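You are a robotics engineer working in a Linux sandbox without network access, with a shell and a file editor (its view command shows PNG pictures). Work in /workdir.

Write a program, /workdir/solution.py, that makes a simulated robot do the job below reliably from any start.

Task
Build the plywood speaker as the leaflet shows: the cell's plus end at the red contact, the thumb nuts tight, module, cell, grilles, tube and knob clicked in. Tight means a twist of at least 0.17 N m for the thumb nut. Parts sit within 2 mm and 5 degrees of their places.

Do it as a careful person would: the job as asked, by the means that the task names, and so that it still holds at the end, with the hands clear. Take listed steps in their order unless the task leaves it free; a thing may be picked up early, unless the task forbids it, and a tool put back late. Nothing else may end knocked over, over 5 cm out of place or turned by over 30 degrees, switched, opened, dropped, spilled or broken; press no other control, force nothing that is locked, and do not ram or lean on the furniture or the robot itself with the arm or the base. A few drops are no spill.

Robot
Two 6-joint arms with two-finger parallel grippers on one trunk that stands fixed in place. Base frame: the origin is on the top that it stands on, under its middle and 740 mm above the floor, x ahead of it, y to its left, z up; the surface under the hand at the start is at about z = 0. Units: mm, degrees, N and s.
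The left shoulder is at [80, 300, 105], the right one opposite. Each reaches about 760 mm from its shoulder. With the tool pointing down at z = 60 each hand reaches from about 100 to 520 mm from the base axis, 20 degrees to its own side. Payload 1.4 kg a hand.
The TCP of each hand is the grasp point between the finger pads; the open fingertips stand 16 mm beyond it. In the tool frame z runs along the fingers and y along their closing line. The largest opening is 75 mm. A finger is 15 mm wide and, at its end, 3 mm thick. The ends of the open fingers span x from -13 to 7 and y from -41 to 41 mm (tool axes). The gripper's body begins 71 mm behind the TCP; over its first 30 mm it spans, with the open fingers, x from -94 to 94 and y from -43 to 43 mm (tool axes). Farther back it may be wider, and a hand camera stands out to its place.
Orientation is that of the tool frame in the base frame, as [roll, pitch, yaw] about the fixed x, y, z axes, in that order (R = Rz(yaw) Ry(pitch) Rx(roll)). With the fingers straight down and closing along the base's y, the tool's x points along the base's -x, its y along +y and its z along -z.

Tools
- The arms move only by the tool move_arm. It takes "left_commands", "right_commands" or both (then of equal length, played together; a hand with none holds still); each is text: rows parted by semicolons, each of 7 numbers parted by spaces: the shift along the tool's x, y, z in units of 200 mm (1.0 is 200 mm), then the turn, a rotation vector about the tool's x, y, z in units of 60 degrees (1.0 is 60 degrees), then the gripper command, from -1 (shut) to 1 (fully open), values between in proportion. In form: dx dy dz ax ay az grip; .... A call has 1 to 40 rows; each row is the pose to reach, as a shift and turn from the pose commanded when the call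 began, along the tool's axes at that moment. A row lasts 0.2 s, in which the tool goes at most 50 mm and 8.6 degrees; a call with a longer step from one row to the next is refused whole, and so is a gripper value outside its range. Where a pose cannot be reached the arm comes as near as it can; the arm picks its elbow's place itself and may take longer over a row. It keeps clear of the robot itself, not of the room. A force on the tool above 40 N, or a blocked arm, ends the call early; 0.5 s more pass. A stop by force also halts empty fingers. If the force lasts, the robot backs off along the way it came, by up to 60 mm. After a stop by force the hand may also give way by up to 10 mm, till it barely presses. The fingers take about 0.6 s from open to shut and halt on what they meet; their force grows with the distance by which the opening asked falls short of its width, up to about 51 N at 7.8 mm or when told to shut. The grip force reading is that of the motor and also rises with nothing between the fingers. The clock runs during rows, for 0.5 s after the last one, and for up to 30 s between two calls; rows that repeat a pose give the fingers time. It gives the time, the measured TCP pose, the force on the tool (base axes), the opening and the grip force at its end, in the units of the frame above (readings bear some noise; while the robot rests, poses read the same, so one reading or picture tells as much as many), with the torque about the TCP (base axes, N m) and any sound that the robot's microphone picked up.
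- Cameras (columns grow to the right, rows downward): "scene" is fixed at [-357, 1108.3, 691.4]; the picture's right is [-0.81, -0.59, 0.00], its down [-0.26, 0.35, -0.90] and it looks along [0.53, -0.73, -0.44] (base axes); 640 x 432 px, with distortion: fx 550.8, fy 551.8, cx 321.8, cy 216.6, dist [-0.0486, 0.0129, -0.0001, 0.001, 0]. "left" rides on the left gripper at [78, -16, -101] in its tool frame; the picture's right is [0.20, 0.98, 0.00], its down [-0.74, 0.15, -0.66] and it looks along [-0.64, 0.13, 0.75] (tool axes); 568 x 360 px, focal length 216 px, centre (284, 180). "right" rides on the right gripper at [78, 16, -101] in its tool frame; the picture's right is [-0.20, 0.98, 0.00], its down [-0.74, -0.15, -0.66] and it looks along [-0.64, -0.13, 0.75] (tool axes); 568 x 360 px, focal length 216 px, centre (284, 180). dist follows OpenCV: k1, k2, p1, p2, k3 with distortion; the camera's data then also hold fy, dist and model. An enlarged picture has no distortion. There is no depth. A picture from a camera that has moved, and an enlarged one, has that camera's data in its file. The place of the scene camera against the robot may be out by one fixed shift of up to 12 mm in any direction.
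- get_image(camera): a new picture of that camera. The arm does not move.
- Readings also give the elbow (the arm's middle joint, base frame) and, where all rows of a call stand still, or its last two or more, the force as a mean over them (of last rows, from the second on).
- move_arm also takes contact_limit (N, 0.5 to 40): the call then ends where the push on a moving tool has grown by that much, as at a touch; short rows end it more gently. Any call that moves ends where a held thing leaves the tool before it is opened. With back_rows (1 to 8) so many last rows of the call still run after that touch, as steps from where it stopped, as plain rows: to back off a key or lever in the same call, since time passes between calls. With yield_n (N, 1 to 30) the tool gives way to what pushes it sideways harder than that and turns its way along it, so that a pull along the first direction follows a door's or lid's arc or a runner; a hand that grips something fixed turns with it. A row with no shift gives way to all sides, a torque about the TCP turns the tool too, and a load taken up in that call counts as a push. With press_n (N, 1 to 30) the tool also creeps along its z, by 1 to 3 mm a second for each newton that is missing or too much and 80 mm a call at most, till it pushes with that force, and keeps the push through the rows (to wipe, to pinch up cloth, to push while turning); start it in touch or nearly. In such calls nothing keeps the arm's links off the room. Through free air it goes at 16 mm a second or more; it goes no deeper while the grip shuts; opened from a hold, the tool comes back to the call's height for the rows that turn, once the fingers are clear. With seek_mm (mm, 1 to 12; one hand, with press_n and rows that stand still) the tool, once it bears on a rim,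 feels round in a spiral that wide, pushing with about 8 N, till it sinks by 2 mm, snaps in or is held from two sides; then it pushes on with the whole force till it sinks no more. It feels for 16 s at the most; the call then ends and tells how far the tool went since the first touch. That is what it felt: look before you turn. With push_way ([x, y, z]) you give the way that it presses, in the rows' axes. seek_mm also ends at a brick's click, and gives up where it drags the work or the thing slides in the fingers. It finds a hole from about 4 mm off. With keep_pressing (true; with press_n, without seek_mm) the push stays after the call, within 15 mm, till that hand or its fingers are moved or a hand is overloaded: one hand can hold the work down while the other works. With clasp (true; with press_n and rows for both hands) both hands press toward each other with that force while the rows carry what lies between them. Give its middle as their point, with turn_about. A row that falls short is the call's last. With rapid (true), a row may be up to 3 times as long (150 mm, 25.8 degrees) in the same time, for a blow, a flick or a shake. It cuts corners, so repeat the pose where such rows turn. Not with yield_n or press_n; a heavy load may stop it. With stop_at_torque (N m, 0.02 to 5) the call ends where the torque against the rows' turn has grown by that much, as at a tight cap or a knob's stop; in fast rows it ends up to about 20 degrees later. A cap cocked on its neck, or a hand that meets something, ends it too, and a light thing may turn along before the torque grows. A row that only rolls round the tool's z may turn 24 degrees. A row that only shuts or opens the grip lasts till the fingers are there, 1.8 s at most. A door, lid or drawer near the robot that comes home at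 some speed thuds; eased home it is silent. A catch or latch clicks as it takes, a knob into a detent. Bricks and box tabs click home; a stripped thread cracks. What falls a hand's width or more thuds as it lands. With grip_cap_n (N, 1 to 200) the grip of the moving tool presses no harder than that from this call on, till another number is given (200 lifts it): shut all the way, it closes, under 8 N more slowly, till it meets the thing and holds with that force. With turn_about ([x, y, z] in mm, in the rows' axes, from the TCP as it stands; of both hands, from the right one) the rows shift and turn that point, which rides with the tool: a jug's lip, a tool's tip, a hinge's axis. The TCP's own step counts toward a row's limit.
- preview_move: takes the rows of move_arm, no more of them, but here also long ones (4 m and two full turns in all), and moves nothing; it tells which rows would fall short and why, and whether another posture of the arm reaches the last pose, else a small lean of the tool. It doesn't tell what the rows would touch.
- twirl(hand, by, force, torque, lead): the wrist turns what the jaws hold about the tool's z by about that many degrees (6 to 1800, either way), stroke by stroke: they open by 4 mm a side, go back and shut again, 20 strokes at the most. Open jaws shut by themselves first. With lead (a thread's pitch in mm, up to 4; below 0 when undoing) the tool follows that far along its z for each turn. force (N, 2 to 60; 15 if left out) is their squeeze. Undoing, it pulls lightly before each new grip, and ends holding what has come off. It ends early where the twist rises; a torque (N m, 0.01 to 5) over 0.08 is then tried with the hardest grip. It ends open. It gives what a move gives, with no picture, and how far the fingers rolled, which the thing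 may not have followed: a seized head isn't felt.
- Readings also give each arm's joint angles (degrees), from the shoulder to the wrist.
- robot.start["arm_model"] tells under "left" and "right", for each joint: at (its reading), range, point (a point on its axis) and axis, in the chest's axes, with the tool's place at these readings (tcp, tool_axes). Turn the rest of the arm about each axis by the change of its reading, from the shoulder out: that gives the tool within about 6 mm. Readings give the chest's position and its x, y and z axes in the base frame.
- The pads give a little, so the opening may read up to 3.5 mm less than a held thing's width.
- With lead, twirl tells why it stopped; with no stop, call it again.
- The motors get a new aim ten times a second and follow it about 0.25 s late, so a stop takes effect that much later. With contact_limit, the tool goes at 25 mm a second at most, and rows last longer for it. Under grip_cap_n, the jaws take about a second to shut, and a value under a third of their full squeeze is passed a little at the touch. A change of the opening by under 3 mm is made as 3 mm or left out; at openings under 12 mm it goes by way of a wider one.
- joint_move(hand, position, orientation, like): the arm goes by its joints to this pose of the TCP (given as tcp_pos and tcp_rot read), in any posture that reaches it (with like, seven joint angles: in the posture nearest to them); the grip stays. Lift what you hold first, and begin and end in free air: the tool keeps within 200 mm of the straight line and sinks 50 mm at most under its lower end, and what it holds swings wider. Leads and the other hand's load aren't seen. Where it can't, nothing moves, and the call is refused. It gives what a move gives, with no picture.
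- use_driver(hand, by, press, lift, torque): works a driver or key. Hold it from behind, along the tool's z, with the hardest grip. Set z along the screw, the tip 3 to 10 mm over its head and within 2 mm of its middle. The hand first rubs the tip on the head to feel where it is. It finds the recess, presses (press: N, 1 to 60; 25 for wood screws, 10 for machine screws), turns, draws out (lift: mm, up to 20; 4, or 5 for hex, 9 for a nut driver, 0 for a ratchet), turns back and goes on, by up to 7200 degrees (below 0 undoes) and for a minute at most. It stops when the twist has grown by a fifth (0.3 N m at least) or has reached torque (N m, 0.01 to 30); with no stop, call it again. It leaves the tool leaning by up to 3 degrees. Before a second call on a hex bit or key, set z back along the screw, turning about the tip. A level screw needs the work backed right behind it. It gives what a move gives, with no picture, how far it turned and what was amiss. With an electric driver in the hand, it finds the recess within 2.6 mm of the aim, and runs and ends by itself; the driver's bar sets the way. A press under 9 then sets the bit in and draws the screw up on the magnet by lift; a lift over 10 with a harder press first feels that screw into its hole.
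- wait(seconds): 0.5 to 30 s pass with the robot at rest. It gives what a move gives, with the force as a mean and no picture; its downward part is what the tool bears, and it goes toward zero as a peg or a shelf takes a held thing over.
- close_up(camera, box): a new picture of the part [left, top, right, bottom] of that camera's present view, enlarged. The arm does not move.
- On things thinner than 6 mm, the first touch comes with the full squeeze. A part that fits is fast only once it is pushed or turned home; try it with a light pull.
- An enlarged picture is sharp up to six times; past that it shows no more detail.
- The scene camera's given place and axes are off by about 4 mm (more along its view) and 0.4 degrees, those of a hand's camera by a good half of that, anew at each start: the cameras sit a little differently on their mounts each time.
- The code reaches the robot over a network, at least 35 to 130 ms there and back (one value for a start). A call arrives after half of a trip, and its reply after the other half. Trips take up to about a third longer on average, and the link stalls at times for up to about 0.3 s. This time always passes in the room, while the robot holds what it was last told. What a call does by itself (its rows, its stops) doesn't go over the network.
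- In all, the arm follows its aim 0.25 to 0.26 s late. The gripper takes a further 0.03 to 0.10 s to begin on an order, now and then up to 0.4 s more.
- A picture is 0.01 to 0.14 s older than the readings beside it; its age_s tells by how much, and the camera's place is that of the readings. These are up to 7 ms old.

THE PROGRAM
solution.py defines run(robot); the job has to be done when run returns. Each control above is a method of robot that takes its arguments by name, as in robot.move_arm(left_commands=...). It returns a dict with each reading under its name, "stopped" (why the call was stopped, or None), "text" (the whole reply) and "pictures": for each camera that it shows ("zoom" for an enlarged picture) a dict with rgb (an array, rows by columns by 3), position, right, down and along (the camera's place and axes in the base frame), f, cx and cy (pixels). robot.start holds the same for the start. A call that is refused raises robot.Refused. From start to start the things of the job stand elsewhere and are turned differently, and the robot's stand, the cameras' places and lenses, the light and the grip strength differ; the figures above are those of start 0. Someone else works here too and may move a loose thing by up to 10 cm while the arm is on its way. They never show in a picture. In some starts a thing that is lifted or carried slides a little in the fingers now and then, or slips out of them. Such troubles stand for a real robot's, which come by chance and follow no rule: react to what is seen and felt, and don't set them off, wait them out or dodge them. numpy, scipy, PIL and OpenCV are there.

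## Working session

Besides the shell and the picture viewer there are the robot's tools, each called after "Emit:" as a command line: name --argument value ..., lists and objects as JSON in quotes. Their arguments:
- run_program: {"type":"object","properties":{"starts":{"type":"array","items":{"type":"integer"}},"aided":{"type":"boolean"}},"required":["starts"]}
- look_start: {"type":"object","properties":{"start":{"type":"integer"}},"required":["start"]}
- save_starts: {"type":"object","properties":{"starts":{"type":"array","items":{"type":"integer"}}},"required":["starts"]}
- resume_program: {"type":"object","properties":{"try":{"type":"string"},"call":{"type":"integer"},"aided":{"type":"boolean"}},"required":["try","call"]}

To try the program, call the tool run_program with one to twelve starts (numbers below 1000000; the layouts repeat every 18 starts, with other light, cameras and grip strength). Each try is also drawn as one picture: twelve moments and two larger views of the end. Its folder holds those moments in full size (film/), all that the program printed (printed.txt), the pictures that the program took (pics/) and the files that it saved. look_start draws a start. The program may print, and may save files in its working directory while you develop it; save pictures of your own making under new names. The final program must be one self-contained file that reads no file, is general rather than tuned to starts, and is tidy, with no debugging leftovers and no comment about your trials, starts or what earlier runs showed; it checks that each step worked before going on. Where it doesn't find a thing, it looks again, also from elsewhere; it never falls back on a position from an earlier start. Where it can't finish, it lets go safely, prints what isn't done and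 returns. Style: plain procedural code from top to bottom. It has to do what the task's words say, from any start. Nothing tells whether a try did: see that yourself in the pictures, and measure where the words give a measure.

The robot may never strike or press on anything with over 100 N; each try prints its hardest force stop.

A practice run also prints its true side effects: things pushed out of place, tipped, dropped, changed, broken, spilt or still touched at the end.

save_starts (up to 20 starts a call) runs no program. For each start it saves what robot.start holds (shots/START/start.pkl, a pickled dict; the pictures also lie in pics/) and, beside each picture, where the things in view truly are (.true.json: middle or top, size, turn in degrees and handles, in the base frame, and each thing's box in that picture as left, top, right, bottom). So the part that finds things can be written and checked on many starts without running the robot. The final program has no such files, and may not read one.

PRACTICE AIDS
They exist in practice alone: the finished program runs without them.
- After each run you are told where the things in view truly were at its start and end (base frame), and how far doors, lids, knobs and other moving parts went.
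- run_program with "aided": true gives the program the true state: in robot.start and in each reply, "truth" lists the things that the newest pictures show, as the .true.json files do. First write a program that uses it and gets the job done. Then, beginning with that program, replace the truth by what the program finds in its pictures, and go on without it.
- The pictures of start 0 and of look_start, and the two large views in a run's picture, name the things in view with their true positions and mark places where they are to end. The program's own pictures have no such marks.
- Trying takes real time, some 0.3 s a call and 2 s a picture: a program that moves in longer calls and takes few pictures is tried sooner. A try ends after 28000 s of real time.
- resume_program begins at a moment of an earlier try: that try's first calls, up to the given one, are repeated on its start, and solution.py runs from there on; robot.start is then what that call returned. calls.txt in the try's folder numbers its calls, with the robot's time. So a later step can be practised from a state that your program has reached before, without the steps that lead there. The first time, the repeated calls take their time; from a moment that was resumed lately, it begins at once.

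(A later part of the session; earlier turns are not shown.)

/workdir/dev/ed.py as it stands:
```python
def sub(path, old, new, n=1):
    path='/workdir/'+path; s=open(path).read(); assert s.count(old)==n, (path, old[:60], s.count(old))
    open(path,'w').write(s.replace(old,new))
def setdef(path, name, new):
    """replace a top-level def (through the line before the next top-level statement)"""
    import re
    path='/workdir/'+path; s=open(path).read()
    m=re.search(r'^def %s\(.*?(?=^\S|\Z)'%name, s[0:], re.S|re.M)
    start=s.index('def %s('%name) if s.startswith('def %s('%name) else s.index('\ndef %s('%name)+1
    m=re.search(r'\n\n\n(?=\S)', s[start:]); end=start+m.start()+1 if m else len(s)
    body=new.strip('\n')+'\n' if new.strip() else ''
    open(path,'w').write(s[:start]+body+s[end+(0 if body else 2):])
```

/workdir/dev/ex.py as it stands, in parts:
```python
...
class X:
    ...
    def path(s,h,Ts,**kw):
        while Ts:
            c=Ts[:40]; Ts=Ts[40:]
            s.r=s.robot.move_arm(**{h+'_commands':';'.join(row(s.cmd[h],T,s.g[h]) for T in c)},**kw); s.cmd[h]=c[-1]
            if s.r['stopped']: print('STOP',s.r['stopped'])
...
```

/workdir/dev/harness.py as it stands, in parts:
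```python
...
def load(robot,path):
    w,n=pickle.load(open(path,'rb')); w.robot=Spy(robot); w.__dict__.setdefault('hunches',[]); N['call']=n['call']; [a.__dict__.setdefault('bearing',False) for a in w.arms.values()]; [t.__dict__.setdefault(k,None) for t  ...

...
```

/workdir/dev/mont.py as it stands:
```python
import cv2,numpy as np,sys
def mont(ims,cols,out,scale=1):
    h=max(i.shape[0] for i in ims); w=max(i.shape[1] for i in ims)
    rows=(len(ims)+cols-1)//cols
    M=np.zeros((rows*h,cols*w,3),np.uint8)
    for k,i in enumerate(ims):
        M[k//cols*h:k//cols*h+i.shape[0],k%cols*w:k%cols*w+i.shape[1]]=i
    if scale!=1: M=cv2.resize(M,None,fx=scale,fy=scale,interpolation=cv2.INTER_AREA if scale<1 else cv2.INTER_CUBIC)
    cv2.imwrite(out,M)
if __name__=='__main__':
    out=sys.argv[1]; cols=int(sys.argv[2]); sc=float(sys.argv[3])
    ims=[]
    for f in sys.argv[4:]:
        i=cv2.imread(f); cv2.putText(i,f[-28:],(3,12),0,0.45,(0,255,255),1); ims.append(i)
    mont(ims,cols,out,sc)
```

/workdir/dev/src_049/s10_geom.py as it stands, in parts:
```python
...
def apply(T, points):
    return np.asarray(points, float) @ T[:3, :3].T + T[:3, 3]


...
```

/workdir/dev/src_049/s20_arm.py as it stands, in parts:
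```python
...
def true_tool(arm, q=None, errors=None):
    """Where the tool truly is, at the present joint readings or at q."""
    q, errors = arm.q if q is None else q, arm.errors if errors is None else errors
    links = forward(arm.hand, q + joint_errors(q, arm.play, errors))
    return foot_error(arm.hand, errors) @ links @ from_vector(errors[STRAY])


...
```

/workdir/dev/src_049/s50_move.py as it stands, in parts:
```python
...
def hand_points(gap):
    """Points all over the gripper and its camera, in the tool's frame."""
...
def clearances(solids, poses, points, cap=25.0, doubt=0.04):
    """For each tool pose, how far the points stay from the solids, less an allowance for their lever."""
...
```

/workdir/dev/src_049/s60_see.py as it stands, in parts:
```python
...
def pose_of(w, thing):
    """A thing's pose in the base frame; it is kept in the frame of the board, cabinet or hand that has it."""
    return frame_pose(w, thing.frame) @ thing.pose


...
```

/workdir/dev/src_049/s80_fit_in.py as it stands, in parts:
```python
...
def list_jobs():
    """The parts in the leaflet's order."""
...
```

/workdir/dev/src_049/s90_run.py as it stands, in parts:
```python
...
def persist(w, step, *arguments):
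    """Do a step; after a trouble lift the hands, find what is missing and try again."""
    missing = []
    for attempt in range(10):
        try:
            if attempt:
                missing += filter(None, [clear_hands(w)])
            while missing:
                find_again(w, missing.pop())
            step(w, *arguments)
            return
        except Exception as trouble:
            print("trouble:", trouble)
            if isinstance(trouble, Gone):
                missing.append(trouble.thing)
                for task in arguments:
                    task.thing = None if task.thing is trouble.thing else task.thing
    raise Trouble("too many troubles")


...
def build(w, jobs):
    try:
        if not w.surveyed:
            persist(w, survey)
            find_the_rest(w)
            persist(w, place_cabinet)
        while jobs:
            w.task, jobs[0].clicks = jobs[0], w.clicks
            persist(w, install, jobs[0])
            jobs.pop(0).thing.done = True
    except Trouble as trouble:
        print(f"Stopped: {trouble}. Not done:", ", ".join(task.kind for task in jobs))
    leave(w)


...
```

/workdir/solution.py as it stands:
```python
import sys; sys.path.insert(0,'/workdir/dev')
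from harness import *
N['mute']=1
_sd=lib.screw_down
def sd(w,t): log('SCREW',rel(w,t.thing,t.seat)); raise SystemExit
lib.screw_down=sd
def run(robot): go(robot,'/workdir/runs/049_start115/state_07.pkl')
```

```bash
cd /workdir; cat dev/lib.py | head -40; sed -n 1,60p dev/t_flip3.py; ls runs/050_start115 | head -20; ls runs/050_start115/pics | sed -n 1,60p | tr '\n' ' '
```

```text
# loads all src/s*.py into this namespace + dev helpers
import glob,pickle,json,time
for _f in sorted(glob.glob('/workdir/src/s*.py')): exec(compile(open(_f).read(),_f,'exec'))
np.set_printoptions(precision=2,suppress=True,linewidth=170)
cv2.setNumThreads(1)
def camT(p): return pose(Rotation.from_matrix(np.array([p['right'],p['down'],p['along']]).T).as_matrix(),p['position'])
def draw(pic,items,sc=1,box=None,gamma=0.7):
    im=(255*(pic['rgb'][...,::-1]/255.)**gamma).astype(np.uint8); x0=y0=0
    if box: x0,y0,x1,y1=box; im=im[y0:y1,x0:x1]
    im=cv2.resize(im,None,fx=sc,fy=sc,interpolation=cv2.INTER_CUBIC if sc>=1 else cv2.INTER_AREA)
    for k,it in enumerate(items):
        pts,_=visible_edges(pic,it[0],it[1],it[2] if len(it)>2 else ())
        for u,v in (project(pic,apply(it[1],pts))-[x0,y0]+0.5)*sc-0.5:
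            cv2.circle(im,(int(round(u*16)),int(round(v*16))),14,[(0,255,0),(255,0,255),(0,255,255),(0,0,255)][k%4],-1,cv2.LINE_AA,4)
    return im
def small(p,n=3):
    q={k:v for k,v in p.items() if k not in('tones','distances')}
    q.update(rgb=cv2.resize(p['rgb'],None,fx=1/n,fy=1/n,interpolation=cv2.INTER_AREA),f=p['f']/n,cx=p['cx']/n,cy=p['cy']/n); return q
from mont import mont
# replays sight's choice on logged nut and knob pictures; lists those that come out upturned
import sys,lib,os
from lib import *
n=0
for run in sorted(glob.glob('/workdir/runs/04[12379]_*')):
  if not os.path.exists(run+'/state_survey.pkl'): continue
  w=pickle.load(open(run+'/state_survey.pkl','rb'))[0]; w.things=[w.marks['board']]; last=None
  for fn in sorted(glob.glob(run+'/dbg/*_nut.jpg')+glob.glob(run+'/dbg/*_knob.jpg')):
    d=pickle.load(open(fn.rsplit('_',1)[0]+'.pkl','rb'))
    if d['frame']!='board' or last==len(d['jpg']): continue
    last=len(d['jpg']); w.marks['board'].pose=d['board']
    h=d['pic']['hand']; pic=dict(d['pic'],rgb=cv2.imdecode(d['jpg'],1),fingers=(fingers_shape(d['gap']),inv(camera_mount(w.arms[h])),0.8))
    th=new_thing(d['kind']); set_pose(w,th,pic['camera']@d['guess'],'board'); lib.look=lambda w,h:[]; lib.zoom_on=lambda *a:pic
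    before=pose_of(w,th)[2,2]; m=lib.sight(w,h,th,3); T=pose_of(w,th); n+=1
    if m and (T[2,2]<-.9 or before<-.9): print(fn[14:],'m %.2f %.1f -> %.1f'%(m,before,T[2,2]),flush=True)
print(n)
calls.txt
dbg
film
film.png
log.txt
pics
printed.txt
solution.py
state_07.pkl
state_end.pkl
711_right.json 711_right.png 712_zoom.json 712_zoom.png 716_right.json 716_right.png 717_right.json 717_right.png 718_zoom.json 718_zoom.png 719_zoom.json 719_zoom.png 720_right.json 720_right.png 721_zoom.json 721_zoom.png 722_right.json 722_right.png 724_right.json 724_right.png 725_zoom.json 725_zoom.png 728_right.json 728_right.png 729_zoom.json 729_zoom.png 739_right.json 739_right.png 740_zoom.json 740_zoom.png 743_right.json 743_right.png 744_zoom.json 744_zoom.png 749_right.json 749_right.png 750_right.json 750_right.png 751_zoom.json 751_zoom.png 752_zoom.json 752_zoom.png 753_right.json 753_right.png 754_zoom.json 754_zoom.png 755_right.json 755_right.png 757_right.json 757_right.png 758_zoom.json 758_zoom.png 761_right.json 761_right.png 762_zoom.json 762_zoom.png 773_right.json 773_right.png 774_zoom.json 774_zoom.png 
```

```bash
cd /workdir; sed -n 672,686p runs/050_start115/calls.txt | cut -c1-260; python3 - <<'E'
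import sys; sys.path.insert(0,'/workdir/dev')
import cv2,numpy as np
ims=[cv2.imread(f'/workdir/runs/050_start115/pics/{n}_right.png') for n in (722,724,728,729) if cv2.imread(f'/workdir/runs/050_start115/pics/{n}_right.png') is not None]
print(len(ims))
cv2.imwrite('/workdir/v/a.png',np.hstack(ims[:2]))
E
```

```text
672 931.9 s move_arm
673 931.9 s get_image
674 932.2 s close_up
675 938.3 s move_arm
676 938.4 s get_image
677 938.6 s close_up
678 945.2 s move_arm
679 947.0 s move_arm
680 948.7 s move_arm
681 950.5 s move_arm
682 952.3 s move_arm
683 954.0 s move_arm
684 955.0 s move_arm
685 957.2 s move_arm
686 972.2 s move_arm
3[ WARN:0@0.041] global loadsave.cpp:275 findDecoder imread_('/workdir/runs/050_start115/pics/729_right.png'): can't open/read file: check file path/integrity
```

View /workdir/v/a.png

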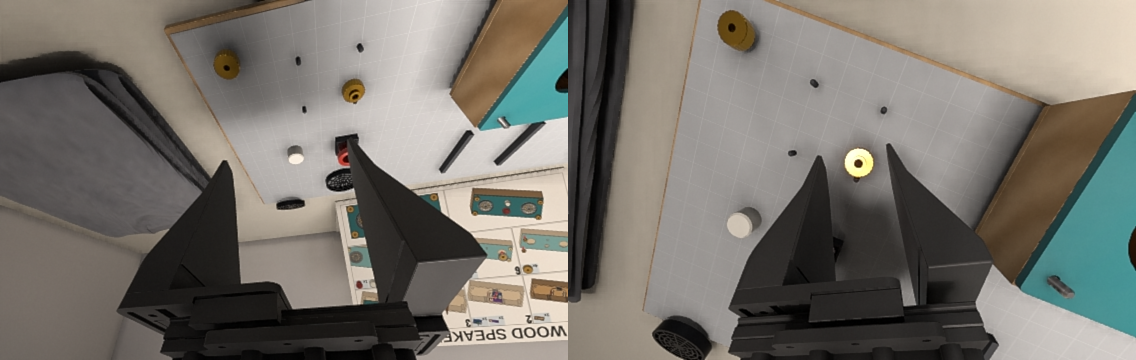

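```bash
cd /workdir; cat > dev/t_q.py <<'E'
import sys; sys.path.insert(0,'/workdir/dev')
from lib import *
w=pickle.load(open('/workdir/runs/050_start115/state_07.pkl','rb'))[0]
for th in w.things: print(th.kind,th.frame,pose_of(w,th)[:3,3].round(0), th.done)
arm=w.arms['right']
for q in ([24,30,103,76,94,-8],[24,31.2,103.6,73.5,93.7,-8.2],[-13,5,135,52,63,60]):
    T=true_tool(arm,np.array(q,float)); print(T.round(2))
    for th in w.things:
        sol=[]
        sh,U=SHAPES[th.kind],pose_of(w,th)
        for planes,corners in zip(sh['solids'],sh['corners']):
            c=apply(U,corners); sol.append((c.min(0),c.max(0),planes@inv(U)))
        g=clearances(sol,T[None],hand_points(39),25,0)[0]
        if g<20: print('  ',th.kind,round(g,1))
E
OMP_NUM_THREADS=1 python3 dev/t_q.py
```

```text
board base [340. -31.  11.] False
speaker base [238.   3.  71.] False
nut board [ 242. -302.   26.] False
nut cabinet [281. 126.  91.] True
nut board [ 204. -345.   26.] False
tube board [ 344. -237.   41.] False
nut cabinet [200. 127.  90.] True
grille board [ 435. -238.   21.] False
knob board [ 343. -307.   28.] False
driver board [453. 166.  45.] False
driver board [428. 284.  45.] False
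grille board [ 502. -341.   19.] False
[[  -0.75   -0.49   -0.44  265.9 ]
 [  -0.41    0.87   -0.26 -233.28]
 [   0.51   -0.01   -0.86   25.48]
 [   0.      0.      0.      1.  ]]
   board -1.1
   speaker 13.0
   tube -0.8
   grille 13.5
[[  -0.76   -0.49   -0.43  268.42]
 [  -0.42    0.87   -0.25 -231.56]
 [   0.5    -0.01   -0.87   13.87]
 [   0.      0.      0.      1.  ]]
   board -4.9
   speaker 14.1
   tube -3.1
   grille 11.2
[[  -0.15    0.98   -0.09  262.73]
 [   0.85    0.17    0.5  -238.11]
 [   0.51   -0.01   -0.86   25.29]
 [   0.      0.      0.      1.  ]]
   board -1.2
   nut -1.6
   nut 3.5
   knob 5.8
```

```bash
cd /workdir; cat src/s00_head.py src/s10_geom.py src/s20_arm.py src/s77_pass.py; free -m; df -h /workdir | tail -1; cat dev/build.py
```

```text
"""Builds the plywood speaker, part by part, guided by the hand cameras."""
import copy
import itertools
import math
from types import SimpleNamespace

import cv2
import numpy as np
from scipy.spatial import ConvexHull
from scipy.spatial.transform import Rotation


class Trouble(Exception):
    """A step did not go as planned."""


class Gone(Trouble):
    """A thing is not where it was thought to be."""

    def __init__(self, thing):
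        super().__init__(f"the {thing.kind} is not where it was")
        self.thing = thing
# ---------------------------------------------------------------- geometry

inv = np.linalg.inv
norm = np.linalg.norm
DOWN = np.diag([-1.0, 1.0, -1.0])


def rx(deg):
    c, s = math.cos(math.radians(deg)), math.sin(math.radians(deg))
    return np.array([[1, 0, 0], [0, c, -s], [0, s, c]])


def ry(deg):
    c, s = math.cos(math.radians(deg)), math.sin(math.radians(deg))
    return np.array([[c, 0, s], [0, 1, 0], [-s, 0, c]])


def rz(deg):
    c, s = math.cos(math.radians(deg)), math.sin(math.radians(deg))
    return np.array([[c, -s, 0], [s, c, 0], [0, 0, 1]])


def pose(R=None, p=(0, 0, 0)):
    T = np.eye(4)
    if R is not None:
        T[:3, :3] = R
    T[:3, 3] = p
    return T


def shift(x=0.0, y=0.0, z=0.0):
    return pose(None, (x, y, z))


def apply(T, points):
    return np.asarray(points, float) @ T[:3, :3].T + T[:3, 3]


def from_vector(v):
    """Pose from a shift (mm) and a rotation vector (degrees)."""
    return pose(cv2.Rodrigues(np.radians(np.asarray(v[3:], float)))[0], v[:3])


def to_vector(T):
    return np.r_[T[:3, 3], Rotation.from_matrix(T[:3, :3]).as_rotvec(degrees=True)]


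def wrap(deg, period=360.0):
    return (deg + period / 2) % period - period / 2


def heading(v):
    return math.degrees(math.atan2(v[1], v[0]))


def angle_between(a, b):
    return math.degrees(math.atan2(norm(np.cross(a, b)), np.dot(a, b)))


def turn_onto(a, b):
    """The smallest rotation that takes direction a to direction b."""
    axis = np.cross(a, b)
    if norm(axis) < 1e-9:
        return np.eye(3)
    return from_vector(np.r_[0, 0, 0, axis / norm(axis) * angle_between(a, b)])[:3, :3]


def tool(p, yaw=0.0, tilt=0.0, roll=0.0):
    """Tool pose: fingers down, camera facing along yaw, fingertips swung forward by tilt."""
    return pose(rz(yaw) @ ry(-tilt) @ rx(roll) @ DOWN, p)
# ---------------------------------------------------------------- the arms as they are read and as they truly stand

SIDE = {"left": 1, "right": -1}
OTHER = {"left": "right", "right": "left"}
LOWEST = np.array([-148, -88, 2, -88, 2, -118])
HIGHEST = np.array([173, 118, 175, 88, 178, 118])
WRIST_TO_TCP = np.array([44.0, 0.0, 166.2])
UPPER_ARM, FOREARM, FOREARM_BEND = 264.0, math.hypot(60, 245), math.atan2(60, 245)
STIFFNESS = np.array([80, 80, 80, 10, 10, 10]) * 1000 * (np.pi / 180) ** 2
BACKLASH = np.array([0.18, 0.1, 0.1, 0.1, 0.1, 0.1])
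DRAG = np.array([[0.35, 1.0, 0.6, 0.6, 0.7, 0.75], [0.35, 1.0, 1.1, 0.5, 0.7, 0.7]])

OFFSET, CAMERA, SAG, PLAY = slice(0, 6), slice(6, 12), slice(12, 17), slice(17, 23)
FOOT, GAIN, STRAY = slice(23, 29), slice(29, 35), slice(35, 41)
ERROR_MEAN = np.r_[0, 0.2, 0, 0.3, -1, 0, np.zeros(6), 0.7, 0.6, 0.8, 1.6, -1.4,
                   -0.18, -0.04, -0.02, -0.04, -0.06, -0.03, np.zeros(18)]
ERROR_SIGMA = np.r_[0.8, 0.9, 0.9, 1.2, 1.2, 2.5, 3, 3, 3.5, 0.7, 0.7, 0.7, np.full(5, 0.8),
                    np.full(6, 0.05), 3, 3, 3, 0.7, 0.7, 0.3, np.full(6, 1.0), np.full(3, 0.35), np.full(3, 0.1)]


def shoulder(hand):
    return np.array([60.0, 300.0 * SIDE[hand], 105.0])


def forward(hand, q):
    """The tool's pose as it is read at joint angles q."""
    side, pitch = SIDE[hand], q[1] + q[2] + q[3] - 180
    swing = rz(-side * q[0])
    wrist = [20, 0, 0] + ry(q[1])[:, 2] * UPPER_ARM + ry(q[1] + q[2]) @ [-60, 0, 245] - ry(pitch)[:, 2] * 74
    R = swing @ ry(pitch) @ rx(side * (q[4] - 90)) @ rz(side * q[5]) @ DOWN
    return pose(R, shoulder(hand) + swing @ wrist + R @ WRIST_TO_TCP)


def inverse(hand, T):
    """Joint angles for one tool pose or a stack of them; a stretched elbow stands for out of reach."""
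    side, D = SIDE[hand], T[..., :3, :3] @ DOWN
    x, y, z = np.moveaxis(T[..., :3, 3] - T[..., :3, :3] @ WRIST_TO_TCP - shoulder(hand), -1, 0)
    swing = np.arctan2(y, x)
    c, s = np.cos(swing)[..., None], np.sin(swing)[..., None]
    ahead, across = c * D[..., 0, :] + s * D[..., 1, :], c * D[..., 1, :] - s * D[..., 0, :]
    pitch = np.arctan2(ahead[..., 2], D[..., 2, 2])
    out, up = np.hypot(x, y) - 20 + 74 * np.sin(pitch), z + 74 * np.cos(pitch)
    bend = np.arccos(np.clip((out ** 2 + up ** 2 - UPPER_ARM ** 2 - FOREARM ** 2) / (2 * UPPER_ARM * FOREARM), -1, 1))
    lean = np.arctan2(out, up) - np.arctan2(FOREARM * np.sin(bend), UPPER_ARM + FOREARM * np.cos(bend))
    elbow = bend + FOREARM_BEND
    return np.degrees(np.stack([-side * swing, lean, elbow, pitch + np.pi - lean - elbow,
                                np.pi / 2 - side * np.arcsin(np.clip(across[..., 2], -1, 1)),
                                side * np.arctan2(across[..., 0], across[..., 1])], axis=-1))


def room(q):
    """Degrees left to the nearest joint limit, or to an elbow that is too straight."""
    return np.minimum(np.minimum(q - LOWEST, HIGHEST - q).min(axis=-1), q[..., 2] - 35)


def jacobian(hand, q):
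    """The tool's shift and turn, in base axes, for one degree of each joint."""
    T = forward(hand, q)
    moves = np.array([to_vector(inv(T) @ forward(hand, q + 0.01 * e)) * 100 for e in np.eye(6)]).T
    return np.vstack([T[:3, :3] @ moves[:3], T[:3, :3] @ moves[3:]])


def joint_errors(q, play, errors):
    """How far the links truly stand from the motors' readings."""
    angles = np.stack([q[..., 1], q[..., 1] + q[..., 2] - 13.8, q[..., 1:4].sum(-1), q[..., 4] - 90], axis=-1)
    a, b, c, d, e = errors[SAG]
    levers = np.array([[0, a, 0, 0, 0, 0], [0, b, c, 0, 0, 0], [0, 0, 0, d, 0, 0], [0, 0, 0, 0, e, 0]])
    return (errors[OFFSET] + (np.sin(np.radians(angles)) - [0, 1, 0, 0]) @ levers + errors[PLAY] * play
            + errors[GAIN] * (q - [55, 10, 90, 75, 90, -30]) / 100)


def foot_error(hand, errors):
    foot = shift(*shoulder(hand)[:2])
    return foot @ from_vector(errors[FOOT]) @ inv(foot)


def true_tool(arm, q=None, errors=None):
    """Where the tool truly is, at the present joint readings or at q."""
    q, errors = arm.q if q is None else q, arm.errors if errors is None else errors
    links = forward(arm.hand, q + joint_errors(q, arm.play, errors))
    return foot_error(arm.hand, errors) @ links @ from_vector(errors[STRAY])


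def camera_mount(arm, errors=None):
    return arm.mount @ from_vector((arm.errors if errors is None else errors)[CAMERA])


def true_camera(arm, errors=None):
    return true_tool(arm, None, errors) @ camera_mount(arm, errors)


def joints_for(arm, T):
    """The joint readings at which the tool truly has pose T (or a stack of poses)."""
    links = inverse(arm.hand, inv(foot_error(arm.hand, arm.errors)) @ T @ inv(from_vector(arm.errors[STRAY])))
    q = links
    for _ in range(2):
        q = links - joint_errors(q, arm.play, arm.errors)
    return q


def read_pose(reading, hand):
    R = Rotation.from_euler("xyz", reading[hand + "_tcp_rot"], degrees=True).as_matrix()
    return pose(R, reading[hand + "_tcp_pos"])


def picture_pose(pic):
    axes = np.array([pic["right"], pic["down"], pic["along"]]).T
    return pose(Rotation.from_matrix(axes).as_matrix(), pic["position"])
# ---------------------------------------------------------------- passing a fallen partition from hand to hand

def meeting(w, thing):
    """The best way for the hands to meet: the partition's pose in the giver's hand and in the room, and the taker's grip."""
    giver, taker, choices = w.arms[thing.frame], w.arms[OTHER[thing.frame]], []
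    for turn in (np.eye(3), rx(180), ry(180), rz(180)):
        held = thing.pose @ pose(turn, (0, 0, -22.85)) @ shift(z=22.85)
        end = np.sign(inv(held)[1, 3])
        grip = grips([(0, -18 * end, -8)], 10, 4, (-90 * end,), (0,))[0].pose
        for x, yaw, roll in itertools.product((240, 280, 320), (-30, -15, 0, 15, 30), (35, 45, 55)):
            T = pose(rz(90 * SIDE[taker.hand] + yaw) @ ry(roll), (x, 0, 170))
            ways = [(giver, T @ inv(held))] + [(taker, T @ grip @ shift(z=-back)) for back in (0, 90)]
            if ways[0][1][2, 2] < 0:
                choices.append((min(room(joints_for(arm, U)) for arm, U in ways), held, T, grip))
    return max(choices, key=lambda choice: choice[0])[1:]


def draw_back(w, hand, gap):
    """Open the fingers and take them back along their own axis."""
    open_to(w, hand, gap)
    straight(w, hand, true_tool(w.arms[hand]) @ shift(z=-45))


def hand_over(w, thing):
    """A partition that lay flat is held by its edges: the other hand takes it by its faces."""
    giver, taker = w.arms[thing.frame], w.arms[OTHER[thing.frame]]
    held, T, grip = meeting(w, thing)
    thing.pose = thing.anchor = held
    reach(w, giver.hand, joints_for(giver, T @ inv(held)))
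    look(w, giver.hand)
    measure_held(w, giver.hand)
    taker.grip = 30 / 37.5 - 1
    travel(w, taker.hand, joints_for(taker, pose_of(w, thing) @ grip @ shift(z=-90)))
    try:
        for back, doubt in ((35, 6), (15, 2), (0, 0)):
            straight(w, taker.hand, pose_of(w, thing) @ grip @ shift(z=-back))
            if doubt:
                sight(w, taker.hand, thing, doubt)
        settle(w, taker.hand, pose_of(w, thing) @ grip, 1.2)
        shut_on(w, taker.hand, thing, grip, 4)
    except Trouble:
        draw_back(w, taker.hand, 30)
        raise
    giver.held = None
    draw_back(w, giver.hand, 62)
    measure_held(w, taker.hand)
               total        used        free      shared  buff/cache   available
Mem:            3984         426        3287          13         567        3558
Swap:              0           0           0
/dev/vda        252G   16G   66G  20% /
# concatenates src/s*.py into solution.py
import glob
text = "\n\n".join(open(f).read().strip("\n") + "\n" for f in sorted(glob.glob('/workdir/src/s*.py')))
open('/workdir/solution.py', 'w').write(text)
compile(text, 'solution.py', 'exec')
print(len(text.split("\n")), 'lines', len(text), 'bytes')
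```

```bash
cd /workdir; python3 - <<'E'
import sys; sys.path.insert(0,'/workdir/dev')
from ed import sub
sub('/workdir/src/s90_run.py','for attempt in range(10):','for attempt in range(14):')
sub('/workdir/src/s90_run.py','''            jobs.pop(0).thing.done = True
''','''            print("in its place:", jobs[0].kind)
            jobs.pop(0).thing.done = True
''')
E
python3 dev/build.py; grep -n -E "open\(|pickle|print\(|import |#" solution.py | grep -v "# -----" | head -40; rm -rf dev/src_051; cp -r src dev/src_051
```

```text
2748 lines 127791 bytes
2:import copy
3:import itertools
4:import math
5:from types import SimpleNamespace
7:import cv2
8:import numpy as np
9:from scipy.spatial import ConvexHull
10:from scipy.spatial.transform import Rotation
762:# For each kind: how many there are, the turn about its z after which it looks the same (0: any), and the
763:# ways in which it rests, as a tilt about its y axis and the height of its origin over the ground. A thing
764:# that leans on the board's edge has the table as its ground.
783:# For things whose outline is alike either way up: the turn that shows them so, and as height and radius in the
784:# upright pose a ring that is light and a ring that lies in the dark bore when they are in truth upside down.
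1394:# Views of the left hand as x, y, z, yaw and tilt; the right hand's are their mirror images.
2697:            print("trouble:", trouble)
2713:                print("trouble:", trouble)
2727:            print("trouble:", trouble)
2728:    print("Not done: taking the hands clear")
2742:        print(f"Stopped: {trouble}. Not done:", ", ".join(task.kind for task in jobs))
Traceback (most recent call last):
  File "<stdin>", line 3, in <module>
  File "/workdir/dev/ed.py", line 2, in sub
    path='/workdir/'+path; s=open(path).read(); assert s.count(old)==n, (path, old[:60], s.count(old))
                             ~~~~^^^^^^
FileNotFoundError: [Errno 2] No such file or directory: '/workdir//workdir/src/s90_run.py'
```

```bash
cd /workdir; python3 - <<'E'
import sys; sys.path.insert(0,'/workdir/dev')
from ed import sub
sub('src/s90_run.py','for attempt in range(10):','for attempt in range(14):')
sub('src/s90_run.py','''            jobs.pop(0).thing.done = True
''','''            print("in its place:", jobs[0].kind)
            jobs.pop(0).thing.done = True
''')
E
python3 dev/build.py; rm -rf dev/src_051; cp -r src dev/src_051; tail -22 solution.py; python3 -c "
import importlib.util as u
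s=u.spec_from_file_location('s','/workdir/solution.py'); m=u.module_from_spec(s); s.loader.exec_module(m); print('imports ok', len(m.list_jobs()))"; cat dev/harness.py | sed -n 1,200p | grep -n -E "def |N\[" | head -60
```

```text
2749 lines 127840 bytes
            print("trouble:", trouble)
    print("Not done: taking the hands clear")


def build(w, jobs):
    try:
        if not w.surveyed:
            persist(w, survey)
            find_the_rest(w)
            persist(w, place_cabinet)
        while jobs:
            w.task, jobs[0].clicks = jobs[0], w.clicks
            persist(w, install, jobs[0])
            print("in its place:", jobs[0].kind)
            jobs.pop(0).thing.done = True
    except Trouble as trouble:
        print(f"Stopped: {trouble}. Not done:", ", ".join(task.kind for task in jobs))
    leave(w)


def run(robot):
    build(new_world(robot), list_jobs())
imports ok 15
7:def log(*a): print('[%d]'%N['call']+' '*N['depth'],*a,file=LOG)
8:def f(v,n=1): return '('+' '.join(('%.'+str(n)+'f')%x for x in np.ravel(v))+')'
10:    def __init__(s,r): s.r=r; s.start=r.start; s.Refused=r.Refused
11:    def __getattr__(s,k):
13:        def g(**kw):
14:            out=fn(**kw); N['call']+=1; t=out.get('text','')
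19:def spy(name,after):
21:    def g(*a,**kw):
22:        N['depth']+=1
24:        finally: N['depth']-=1
27:def keep(pic,items,tag):
28:    N['pic']+=1; os.makedirs('dbg',exist_ok=True); cv2.imwrite('dbg/%03d_%s.jpg'%(N['pic'],tag),draw(pic,items),[1,88]); return N['pic']
29:def fit_log(r,w,pic,thing,T,spread):
38:def quiet_find(*a):
39:    N['quiet']=1; r=_find(*a); N['quiet']=0; return r
42:def quiet_rest(w,p,t,T):
43:    N['quiet']=1; r=_br(w,p,t,T); N['quiet']=0; log('best_rest tilt %.0f -> %.0f'%(angle_between(T[:3,2],[0,0,1]),angle_between(r[:3,2],[0,0,1]))); return r
45:def tl(w,h): T=true_tool(w.arms[h]); return f(T[:3,3])
52:def things(w):
54:def save(w,tag):
55:    r=w.robot; w.robot=None; pickle.dump((w,dict(N,jobs=len(JOBS))),open(f'state_{tag}.pkl','wb')); w.robot=r; log('SAVED',tag,'call',N['call'],'t',w.reading['t'])
56:def load(robot,path):
57:    w,n=pickle.load(open(path,'rb')); w.robot=Spy(robot); w.__dict__.setdefault('hunches',[]); N['call']=n['call']; [a.__dict__.setdefault('bearing',False) for a in w.arms.values()]; [t.__dict__.setdefault(k,None) for t in w.things for k in ('seat','home')]; del JOBS[:len(JOBS)-n.get('jobs',15)]; return w
59:def rel(w,thing,seat):
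61:def snap(w,hand,pts,tag,margin=14):
62:    p=zoom_on(w,hand,pts,margin); N['pic']+=1; cv2.imwrite('dbg/%03d_%s.jpg'%(N['pic'],tag),draw(p,[]),[1,90]); log('snap',N['pic'],tag)
71:def send(w,h,aims,**k):
73:    if 'trace' in N: N['trace'].append(w.arms[h].q.copy())
76:def settle(w,h,T,tol,*a):
77:    N['trace']=[w.arms[h].q.copy()]
83:def truth(w,names=None):
90:def _print(*a):
91:    log('PRINT',*a); N.get('mute') or print('[%d]'%N['call'],str(' '.join(map(str,a)))[:90])
95:def install(w,task):
101:def survey(w):
103:    def study(w,views): r=w.robot; w.robot=None; pickle.dump((w,views),open('views.pkl','wb')); w.robot=r; _study(w,views)
111:def go(robot,state=None,nuts=True,nopush=()):
```

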